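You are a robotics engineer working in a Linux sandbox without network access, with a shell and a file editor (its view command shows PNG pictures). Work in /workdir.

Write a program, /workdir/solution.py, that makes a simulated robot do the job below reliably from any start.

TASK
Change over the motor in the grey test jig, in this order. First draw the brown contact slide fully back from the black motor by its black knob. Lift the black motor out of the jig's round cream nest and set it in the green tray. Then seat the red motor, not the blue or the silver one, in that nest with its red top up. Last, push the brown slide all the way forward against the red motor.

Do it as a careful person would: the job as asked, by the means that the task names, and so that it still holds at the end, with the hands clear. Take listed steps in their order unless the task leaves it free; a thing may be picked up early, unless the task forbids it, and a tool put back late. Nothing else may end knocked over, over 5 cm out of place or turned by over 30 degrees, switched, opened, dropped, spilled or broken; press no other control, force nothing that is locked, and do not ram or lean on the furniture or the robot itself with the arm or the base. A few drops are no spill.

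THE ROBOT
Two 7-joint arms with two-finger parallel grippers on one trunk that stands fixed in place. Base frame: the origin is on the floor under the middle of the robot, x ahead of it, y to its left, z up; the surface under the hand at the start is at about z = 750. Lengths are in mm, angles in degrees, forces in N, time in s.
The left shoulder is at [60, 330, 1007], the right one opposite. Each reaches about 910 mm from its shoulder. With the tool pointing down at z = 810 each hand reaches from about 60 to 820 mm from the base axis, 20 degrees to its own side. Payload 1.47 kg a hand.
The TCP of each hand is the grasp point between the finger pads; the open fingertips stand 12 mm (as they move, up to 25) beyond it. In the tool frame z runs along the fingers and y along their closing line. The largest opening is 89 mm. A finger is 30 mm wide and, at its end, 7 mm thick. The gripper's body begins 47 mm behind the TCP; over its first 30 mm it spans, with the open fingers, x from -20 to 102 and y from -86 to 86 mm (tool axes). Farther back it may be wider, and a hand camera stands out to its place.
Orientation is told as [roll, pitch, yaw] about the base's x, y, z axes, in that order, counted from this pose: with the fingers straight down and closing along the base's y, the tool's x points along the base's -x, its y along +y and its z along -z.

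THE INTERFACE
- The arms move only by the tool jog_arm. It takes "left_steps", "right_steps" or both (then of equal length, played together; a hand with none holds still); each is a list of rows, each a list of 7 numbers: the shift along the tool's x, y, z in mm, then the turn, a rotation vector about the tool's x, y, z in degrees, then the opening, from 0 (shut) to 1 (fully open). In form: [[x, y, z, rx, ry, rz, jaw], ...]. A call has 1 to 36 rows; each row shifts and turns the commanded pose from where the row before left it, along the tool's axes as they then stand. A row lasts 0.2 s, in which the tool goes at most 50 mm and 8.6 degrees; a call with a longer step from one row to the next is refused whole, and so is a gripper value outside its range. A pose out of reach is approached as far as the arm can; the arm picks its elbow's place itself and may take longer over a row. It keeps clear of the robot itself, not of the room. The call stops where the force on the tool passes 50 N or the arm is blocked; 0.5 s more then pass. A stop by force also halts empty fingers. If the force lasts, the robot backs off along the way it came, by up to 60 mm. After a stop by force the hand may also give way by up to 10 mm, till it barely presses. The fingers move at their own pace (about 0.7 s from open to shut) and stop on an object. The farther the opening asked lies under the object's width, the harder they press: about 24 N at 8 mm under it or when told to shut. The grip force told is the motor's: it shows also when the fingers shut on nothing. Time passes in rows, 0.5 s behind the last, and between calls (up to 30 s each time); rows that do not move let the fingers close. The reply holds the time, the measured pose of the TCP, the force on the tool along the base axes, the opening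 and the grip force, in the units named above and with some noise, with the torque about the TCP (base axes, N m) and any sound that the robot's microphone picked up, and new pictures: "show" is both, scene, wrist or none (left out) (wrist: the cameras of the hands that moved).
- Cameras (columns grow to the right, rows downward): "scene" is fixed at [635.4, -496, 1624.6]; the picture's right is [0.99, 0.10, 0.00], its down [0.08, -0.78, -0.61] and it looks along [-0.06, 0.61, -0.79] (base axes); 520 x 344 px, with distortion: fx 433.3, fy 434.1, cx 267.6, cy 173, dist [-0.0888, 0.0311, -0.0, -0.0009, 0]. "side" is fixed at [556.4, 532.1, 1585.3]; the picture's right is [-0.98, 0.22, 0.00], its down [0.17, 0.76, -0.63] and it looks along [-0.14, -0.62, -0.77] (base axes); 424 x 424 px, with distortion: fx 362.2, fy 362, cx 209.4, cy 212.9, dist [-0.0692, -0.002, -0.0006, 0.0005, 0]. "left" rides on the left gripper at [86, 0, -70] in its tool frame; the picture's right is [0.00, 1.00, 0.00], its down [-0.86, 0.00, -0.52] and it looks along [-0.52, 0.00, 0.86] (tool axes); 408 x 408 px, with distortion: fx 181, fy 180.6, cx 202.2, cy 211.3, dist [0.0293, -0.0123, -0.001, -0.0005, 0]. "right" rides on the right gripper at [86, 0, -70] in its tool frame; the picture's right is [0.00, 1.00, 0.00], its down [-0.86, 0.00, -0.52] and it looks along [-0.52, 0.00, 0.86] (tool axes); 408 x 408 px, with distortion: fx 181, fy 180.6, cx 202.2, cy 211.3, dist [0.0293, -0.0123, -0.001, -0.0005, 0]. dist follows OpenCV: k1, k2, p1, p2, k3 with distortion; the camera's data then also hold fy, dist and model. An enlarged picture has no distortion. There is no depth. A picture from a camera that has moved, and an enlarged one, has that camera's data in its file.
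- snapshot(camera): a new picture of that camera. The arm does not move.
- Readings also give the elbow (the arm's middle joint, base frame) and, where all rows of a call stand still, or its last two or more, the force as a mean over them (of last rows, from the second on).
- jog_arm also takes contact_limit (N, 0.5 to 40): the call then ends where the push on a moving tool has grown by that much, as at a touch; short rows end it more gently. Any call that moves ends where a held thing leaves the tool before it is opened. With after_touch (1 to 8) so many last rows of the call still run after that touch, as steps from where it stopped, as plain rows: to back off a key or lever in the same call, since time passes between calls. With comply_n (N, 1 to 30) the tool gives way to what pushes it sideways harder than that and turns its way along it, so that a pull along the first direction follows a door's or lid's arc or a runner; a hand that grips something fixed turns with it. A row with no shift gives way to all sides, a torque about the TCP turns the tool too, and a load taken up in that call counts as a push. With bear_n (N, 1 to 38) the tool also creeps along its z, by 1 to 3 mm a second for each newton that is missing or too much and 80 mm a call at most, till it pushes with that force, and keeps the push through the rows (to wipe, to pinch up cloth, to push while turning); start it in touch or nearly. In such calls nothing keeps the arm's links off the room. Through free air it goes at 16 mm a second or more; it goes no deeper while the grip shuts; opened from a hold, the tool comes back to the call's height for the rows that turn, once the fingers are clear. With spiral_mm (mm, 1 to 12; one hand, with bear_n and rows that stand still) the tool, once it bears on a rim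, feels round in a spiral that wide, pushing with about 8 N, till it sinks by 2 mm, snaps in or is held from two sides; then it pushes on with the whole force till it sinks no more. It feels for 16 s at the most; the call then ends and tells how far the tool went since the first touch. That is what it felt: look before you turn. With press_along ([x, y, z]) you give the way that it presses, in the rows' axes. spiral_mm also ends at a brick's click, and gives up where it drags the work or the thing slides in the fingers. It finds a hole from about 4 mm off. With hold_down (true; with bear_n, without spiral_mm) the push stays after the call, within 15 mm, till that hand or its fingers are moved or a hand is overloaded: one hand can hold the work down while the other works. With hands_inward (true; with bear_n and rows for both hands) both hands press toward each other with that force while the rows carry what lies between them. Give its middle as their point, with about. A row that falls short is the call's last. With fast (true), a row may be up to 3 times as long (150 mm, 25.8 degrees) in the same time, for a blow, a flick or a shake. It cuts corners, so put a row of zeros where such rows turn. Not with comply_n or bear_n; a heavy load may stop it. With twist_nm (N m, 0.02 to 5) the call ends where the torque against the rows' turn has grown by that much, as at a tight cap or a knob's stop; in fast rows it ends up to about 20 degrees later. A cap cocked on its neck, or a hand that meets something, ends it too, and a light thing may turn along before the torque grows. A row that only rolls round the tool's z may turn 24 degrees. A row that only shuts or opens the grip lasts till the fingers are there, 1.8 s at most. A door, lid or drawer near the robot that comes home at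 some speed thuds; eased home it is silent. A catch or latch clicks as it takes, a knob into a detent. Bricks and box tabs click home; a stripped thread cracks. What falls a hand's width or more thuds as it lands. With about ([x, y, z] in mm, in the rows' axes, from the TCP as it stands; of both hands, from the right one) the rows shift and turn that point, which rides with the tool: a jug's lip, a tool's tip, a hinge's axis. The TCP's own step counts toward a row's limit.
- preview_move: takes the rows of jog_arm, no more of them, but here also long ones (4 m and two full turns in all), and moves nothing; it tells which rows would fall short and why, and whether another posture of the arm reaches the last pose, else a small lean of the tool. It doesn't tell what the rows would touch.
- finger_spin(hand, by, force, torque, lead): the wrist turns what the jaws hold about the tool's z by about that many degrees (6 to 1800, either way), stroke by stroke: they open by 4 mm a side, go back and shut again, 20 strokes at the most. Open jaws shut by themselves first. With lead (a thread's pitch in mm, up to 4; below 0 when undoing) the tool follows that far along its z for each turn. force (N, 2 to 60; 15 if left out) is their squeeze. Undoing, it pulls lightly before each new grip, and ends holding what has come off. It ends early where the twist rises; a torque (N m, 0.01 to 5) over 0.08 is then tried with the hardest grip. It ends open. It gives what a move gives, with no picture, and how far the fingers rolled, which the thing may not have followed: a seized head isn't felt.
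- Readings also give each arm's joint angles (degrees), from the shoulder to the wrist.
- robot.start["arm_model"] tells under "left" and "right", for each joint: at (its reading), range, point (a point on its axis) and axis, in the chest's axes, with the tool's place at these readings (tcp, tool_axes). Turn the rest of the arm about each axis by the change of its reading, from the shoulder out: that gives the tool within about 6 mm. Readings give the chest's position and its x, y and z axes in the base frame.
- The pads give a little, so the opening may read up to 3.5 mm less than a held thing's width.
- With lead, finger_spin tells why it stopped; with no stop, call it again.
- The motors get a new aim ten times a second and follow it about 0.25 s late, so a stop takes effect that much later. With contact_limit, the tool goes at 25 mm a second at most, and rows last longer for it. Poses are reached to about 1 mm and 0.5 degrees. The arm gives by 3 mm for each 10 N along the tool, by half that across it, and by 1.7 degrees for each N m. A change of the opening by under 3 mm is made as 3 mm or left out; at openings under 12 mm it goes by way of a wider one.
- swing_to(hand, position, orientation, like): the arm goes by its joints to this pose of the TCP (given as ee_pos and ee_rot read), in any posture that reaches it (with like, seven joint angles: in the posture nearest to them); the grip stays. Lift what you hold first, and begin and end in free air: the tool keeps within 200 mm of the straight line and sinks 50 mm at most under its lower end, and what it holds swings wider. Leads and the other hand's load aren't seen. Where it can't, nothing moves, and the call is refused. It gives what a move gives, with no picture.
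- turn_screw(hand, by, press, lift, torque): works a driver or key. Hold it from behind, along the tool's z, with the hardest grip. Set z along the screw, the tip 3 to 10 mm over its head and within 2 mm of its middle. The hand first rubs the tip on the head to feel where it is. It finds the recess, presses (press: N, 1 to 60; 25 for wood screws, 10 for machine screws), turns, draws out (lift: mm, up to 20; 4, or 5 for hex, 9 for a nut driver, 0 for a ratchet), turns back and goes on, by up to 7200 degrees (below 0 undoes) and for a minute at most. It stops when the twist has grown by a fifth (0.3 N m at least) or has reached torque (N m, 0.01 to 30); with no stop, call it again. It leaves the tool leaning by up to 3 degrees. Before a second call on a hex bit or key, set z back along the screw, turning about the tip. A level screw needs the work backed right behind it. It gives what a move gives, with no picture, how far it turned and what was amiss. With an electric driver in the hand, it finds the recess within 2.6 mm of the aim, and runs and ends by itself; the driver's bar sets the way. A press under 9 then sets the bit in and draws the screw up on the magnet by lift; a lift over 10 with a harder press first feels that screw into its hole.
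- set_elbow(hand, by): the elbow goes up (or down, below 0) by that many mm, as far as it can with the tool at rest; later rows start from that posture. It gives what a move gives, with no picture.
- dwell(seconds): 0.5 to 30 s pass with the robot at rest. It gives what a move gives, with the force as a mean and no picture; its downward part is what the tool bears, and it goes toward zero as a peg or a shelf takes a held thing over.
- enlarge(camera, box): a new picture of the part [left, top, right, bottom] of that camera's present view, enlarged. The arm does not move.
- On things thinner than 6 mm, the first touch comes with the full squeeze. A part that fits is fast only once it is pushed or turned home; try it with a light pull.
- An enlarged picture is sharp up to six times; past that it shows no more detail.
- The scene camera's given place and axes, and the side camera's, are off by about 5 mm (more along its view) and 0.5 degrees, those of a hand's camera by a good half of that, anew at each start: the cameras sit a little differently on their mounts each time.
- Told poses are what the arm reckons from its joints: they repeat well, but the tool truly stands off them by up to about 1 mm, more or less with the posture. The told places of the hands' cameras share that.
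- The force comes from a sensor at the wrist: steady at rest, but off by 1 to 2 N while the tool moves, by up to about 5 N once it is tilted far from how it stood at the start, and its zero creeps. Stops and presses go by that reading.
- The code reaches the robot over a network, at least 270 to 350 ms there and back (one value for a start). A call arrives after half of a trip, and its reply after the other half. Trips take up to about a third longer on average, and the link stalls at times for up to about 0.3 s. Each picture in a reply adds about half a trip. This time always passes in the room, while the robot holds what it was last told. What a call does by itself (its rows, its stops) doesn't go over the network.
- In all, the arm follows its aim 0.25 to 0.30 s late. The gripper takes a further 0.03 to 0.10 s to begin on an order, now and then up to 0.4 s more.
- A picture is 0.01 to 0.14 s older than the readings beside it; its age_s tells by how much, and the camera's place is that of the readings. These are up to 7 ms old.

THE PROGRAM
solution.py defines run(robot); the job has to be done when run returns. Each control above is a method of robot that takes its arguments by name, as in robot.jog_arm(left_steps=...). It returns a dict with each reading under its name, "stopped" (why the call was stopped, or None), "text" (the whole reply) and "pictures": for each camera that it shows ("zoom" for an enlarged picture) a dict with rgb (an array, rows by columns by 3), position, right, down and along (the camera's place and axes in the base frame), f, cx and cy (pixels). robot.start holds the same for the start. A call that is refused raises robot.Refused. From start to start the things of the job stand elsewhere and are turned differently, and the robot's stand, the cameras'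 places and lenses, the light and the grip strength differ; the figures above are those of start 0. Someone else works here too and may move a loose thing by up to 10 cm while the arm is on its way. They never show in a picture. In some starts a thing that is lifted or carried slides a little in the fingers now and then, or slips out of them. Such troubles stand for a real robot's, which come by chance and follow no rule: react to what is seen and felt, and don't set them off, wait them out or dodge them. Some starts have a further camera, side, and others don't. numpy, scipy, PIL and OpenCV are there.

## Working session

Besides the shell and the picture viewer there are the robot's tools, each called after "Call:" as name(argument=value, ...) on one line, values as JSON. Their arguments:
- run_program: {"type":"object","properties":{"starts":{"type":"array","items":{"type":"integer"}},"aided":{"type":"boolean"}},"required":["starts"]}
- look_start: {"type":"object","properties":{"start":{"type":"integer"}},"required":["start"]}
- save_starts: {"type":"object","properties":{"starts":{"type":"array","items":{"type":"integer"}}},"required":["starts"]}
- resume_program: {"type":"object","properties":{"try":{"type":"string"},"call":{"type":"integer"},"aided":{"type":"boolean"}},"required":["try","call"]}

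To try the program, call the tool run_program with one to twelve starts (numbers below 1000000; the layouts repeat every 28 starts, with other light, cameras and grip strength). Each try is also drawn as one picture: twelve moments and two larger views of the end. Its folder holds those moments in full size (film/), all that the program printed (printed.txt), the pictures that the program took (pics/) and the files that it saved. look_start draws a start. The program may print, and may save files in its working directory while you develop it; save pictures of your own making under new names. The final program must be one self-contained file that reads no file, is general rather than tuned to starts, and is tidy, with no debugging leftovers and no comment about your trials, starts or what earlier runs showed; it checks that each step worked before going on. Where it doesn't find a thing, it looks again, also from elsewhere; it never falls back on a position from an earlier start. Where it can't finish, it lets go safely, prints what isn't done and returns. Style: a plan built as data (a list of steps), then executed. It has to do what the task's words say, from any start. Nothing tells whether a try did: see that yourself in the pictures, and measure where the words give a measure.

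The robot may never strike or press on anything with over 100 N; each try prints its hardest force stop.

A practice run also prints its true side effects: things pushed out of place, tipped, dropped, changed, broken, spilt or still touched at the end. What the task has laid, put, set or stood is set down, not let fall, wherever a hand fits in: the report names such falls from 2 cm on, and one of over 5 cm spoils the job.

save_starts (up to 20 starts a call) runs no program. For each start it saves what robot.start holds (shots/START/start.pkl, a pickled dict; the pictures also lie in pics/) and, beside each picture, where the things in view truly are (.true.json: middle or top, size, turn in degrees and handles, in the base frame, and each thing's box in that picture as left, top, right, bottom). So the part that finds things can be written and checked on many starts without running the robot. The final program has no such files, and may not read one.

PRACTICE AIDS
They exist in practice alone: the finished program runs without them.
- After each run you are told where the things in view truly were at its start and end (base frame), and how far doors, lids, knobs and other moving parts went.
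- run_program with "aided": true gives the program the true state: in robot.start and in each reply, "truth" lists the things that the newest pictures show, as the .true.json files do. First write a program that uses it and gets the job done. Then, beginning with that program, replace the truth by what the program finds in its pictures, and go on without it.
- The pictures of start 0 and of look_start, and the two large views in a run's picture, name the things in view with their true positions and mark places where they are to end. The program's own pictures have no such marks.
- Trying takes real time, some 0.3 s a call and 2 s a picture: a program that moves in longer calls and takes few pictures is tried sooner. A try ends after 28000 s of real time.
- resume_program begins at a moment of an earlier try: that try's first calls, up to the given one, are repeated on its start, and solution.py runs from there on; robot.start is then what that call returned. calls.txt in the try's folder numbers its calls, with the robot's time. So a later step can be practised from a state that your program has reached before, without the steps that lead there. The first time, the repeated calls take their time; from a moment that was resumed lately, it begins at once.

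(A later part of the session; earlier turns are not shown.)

View /tmp/ends.png

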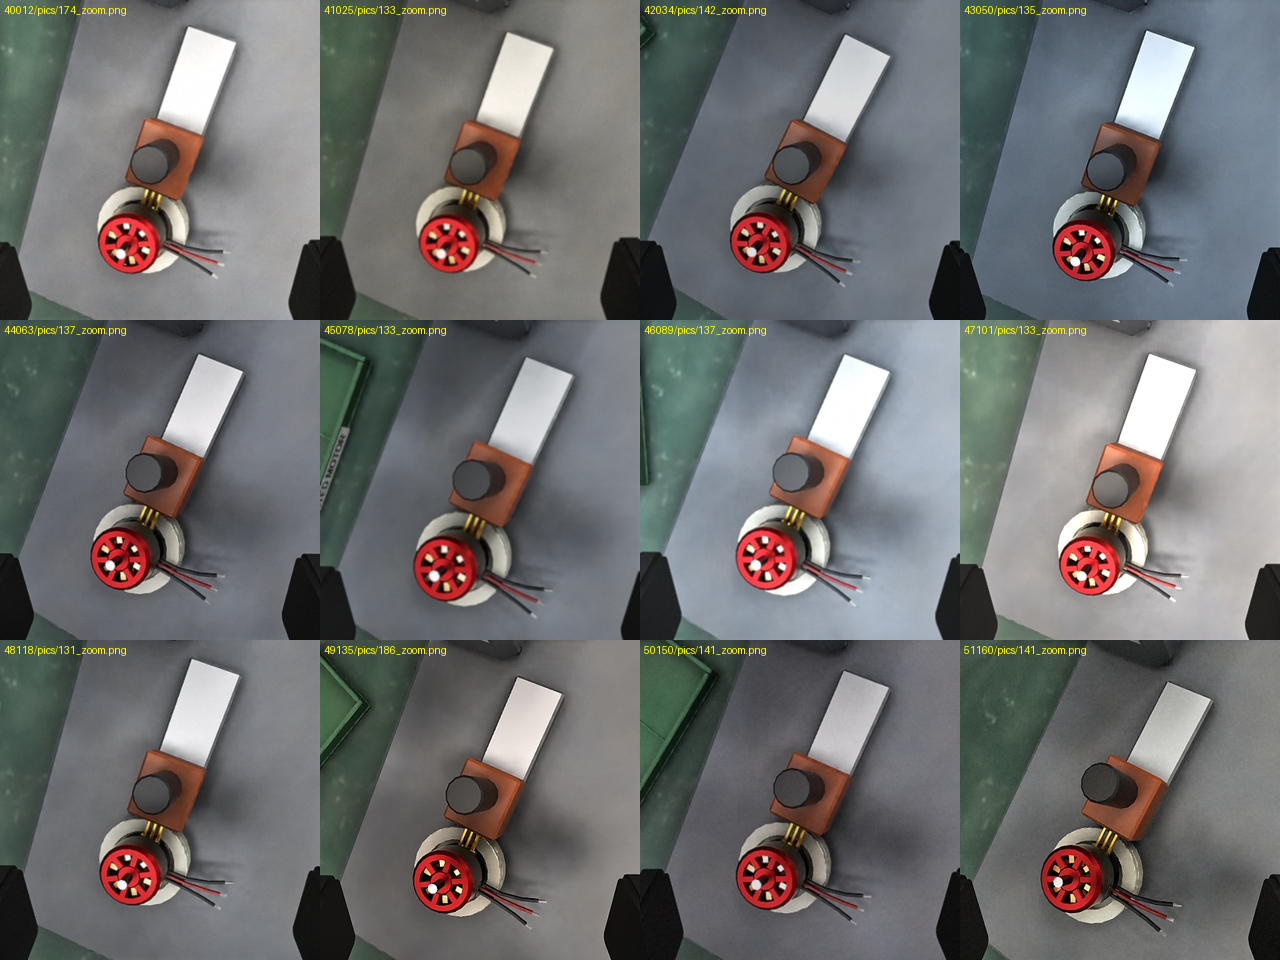

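View /tmp/a.png

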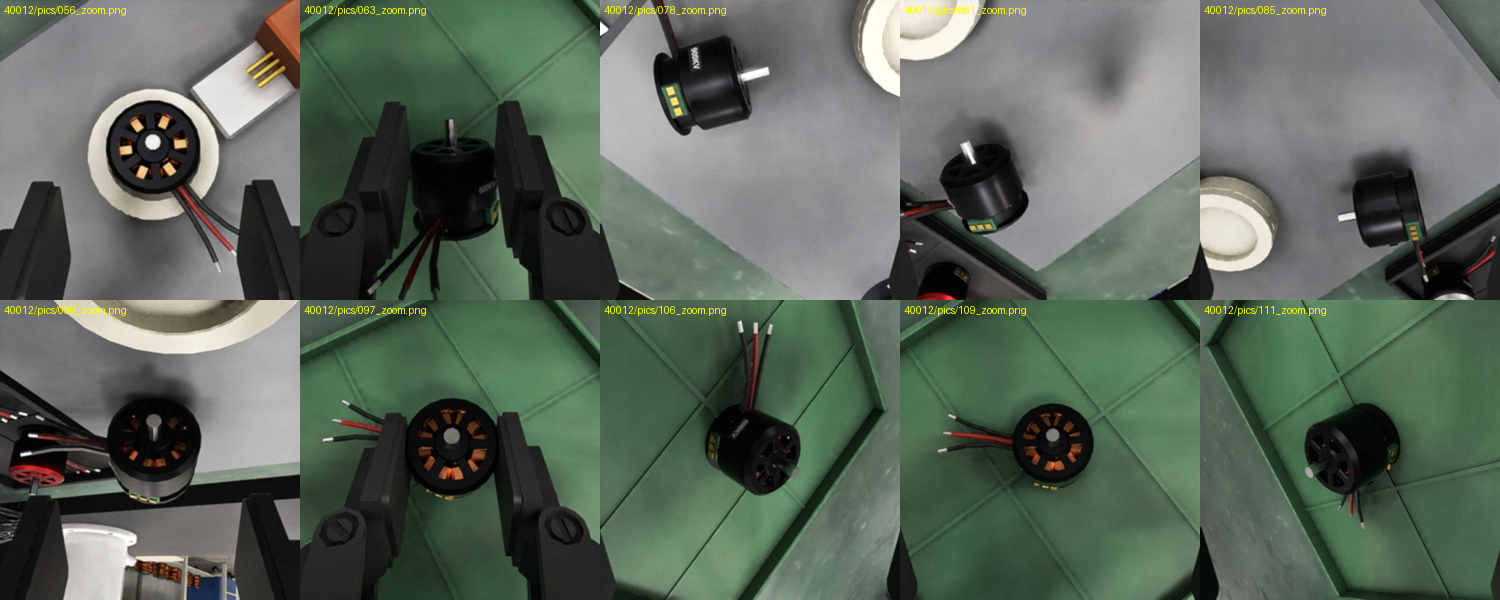

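View /tmp/b.png

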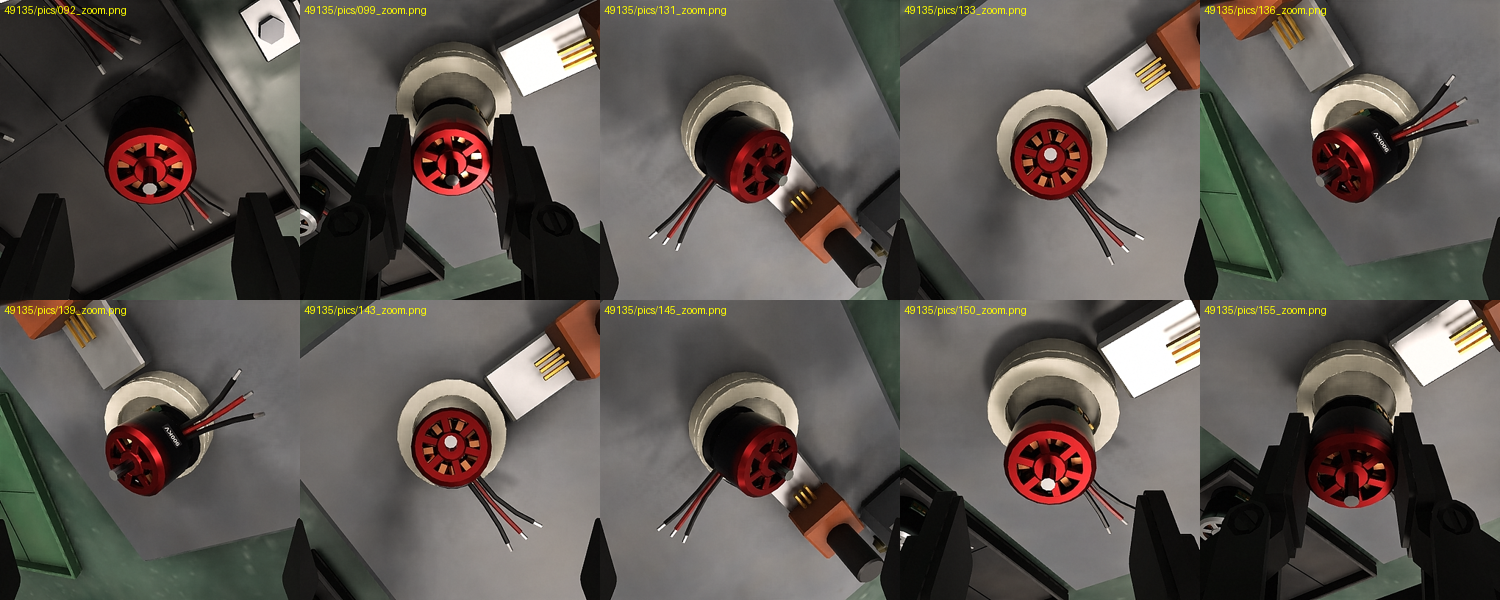

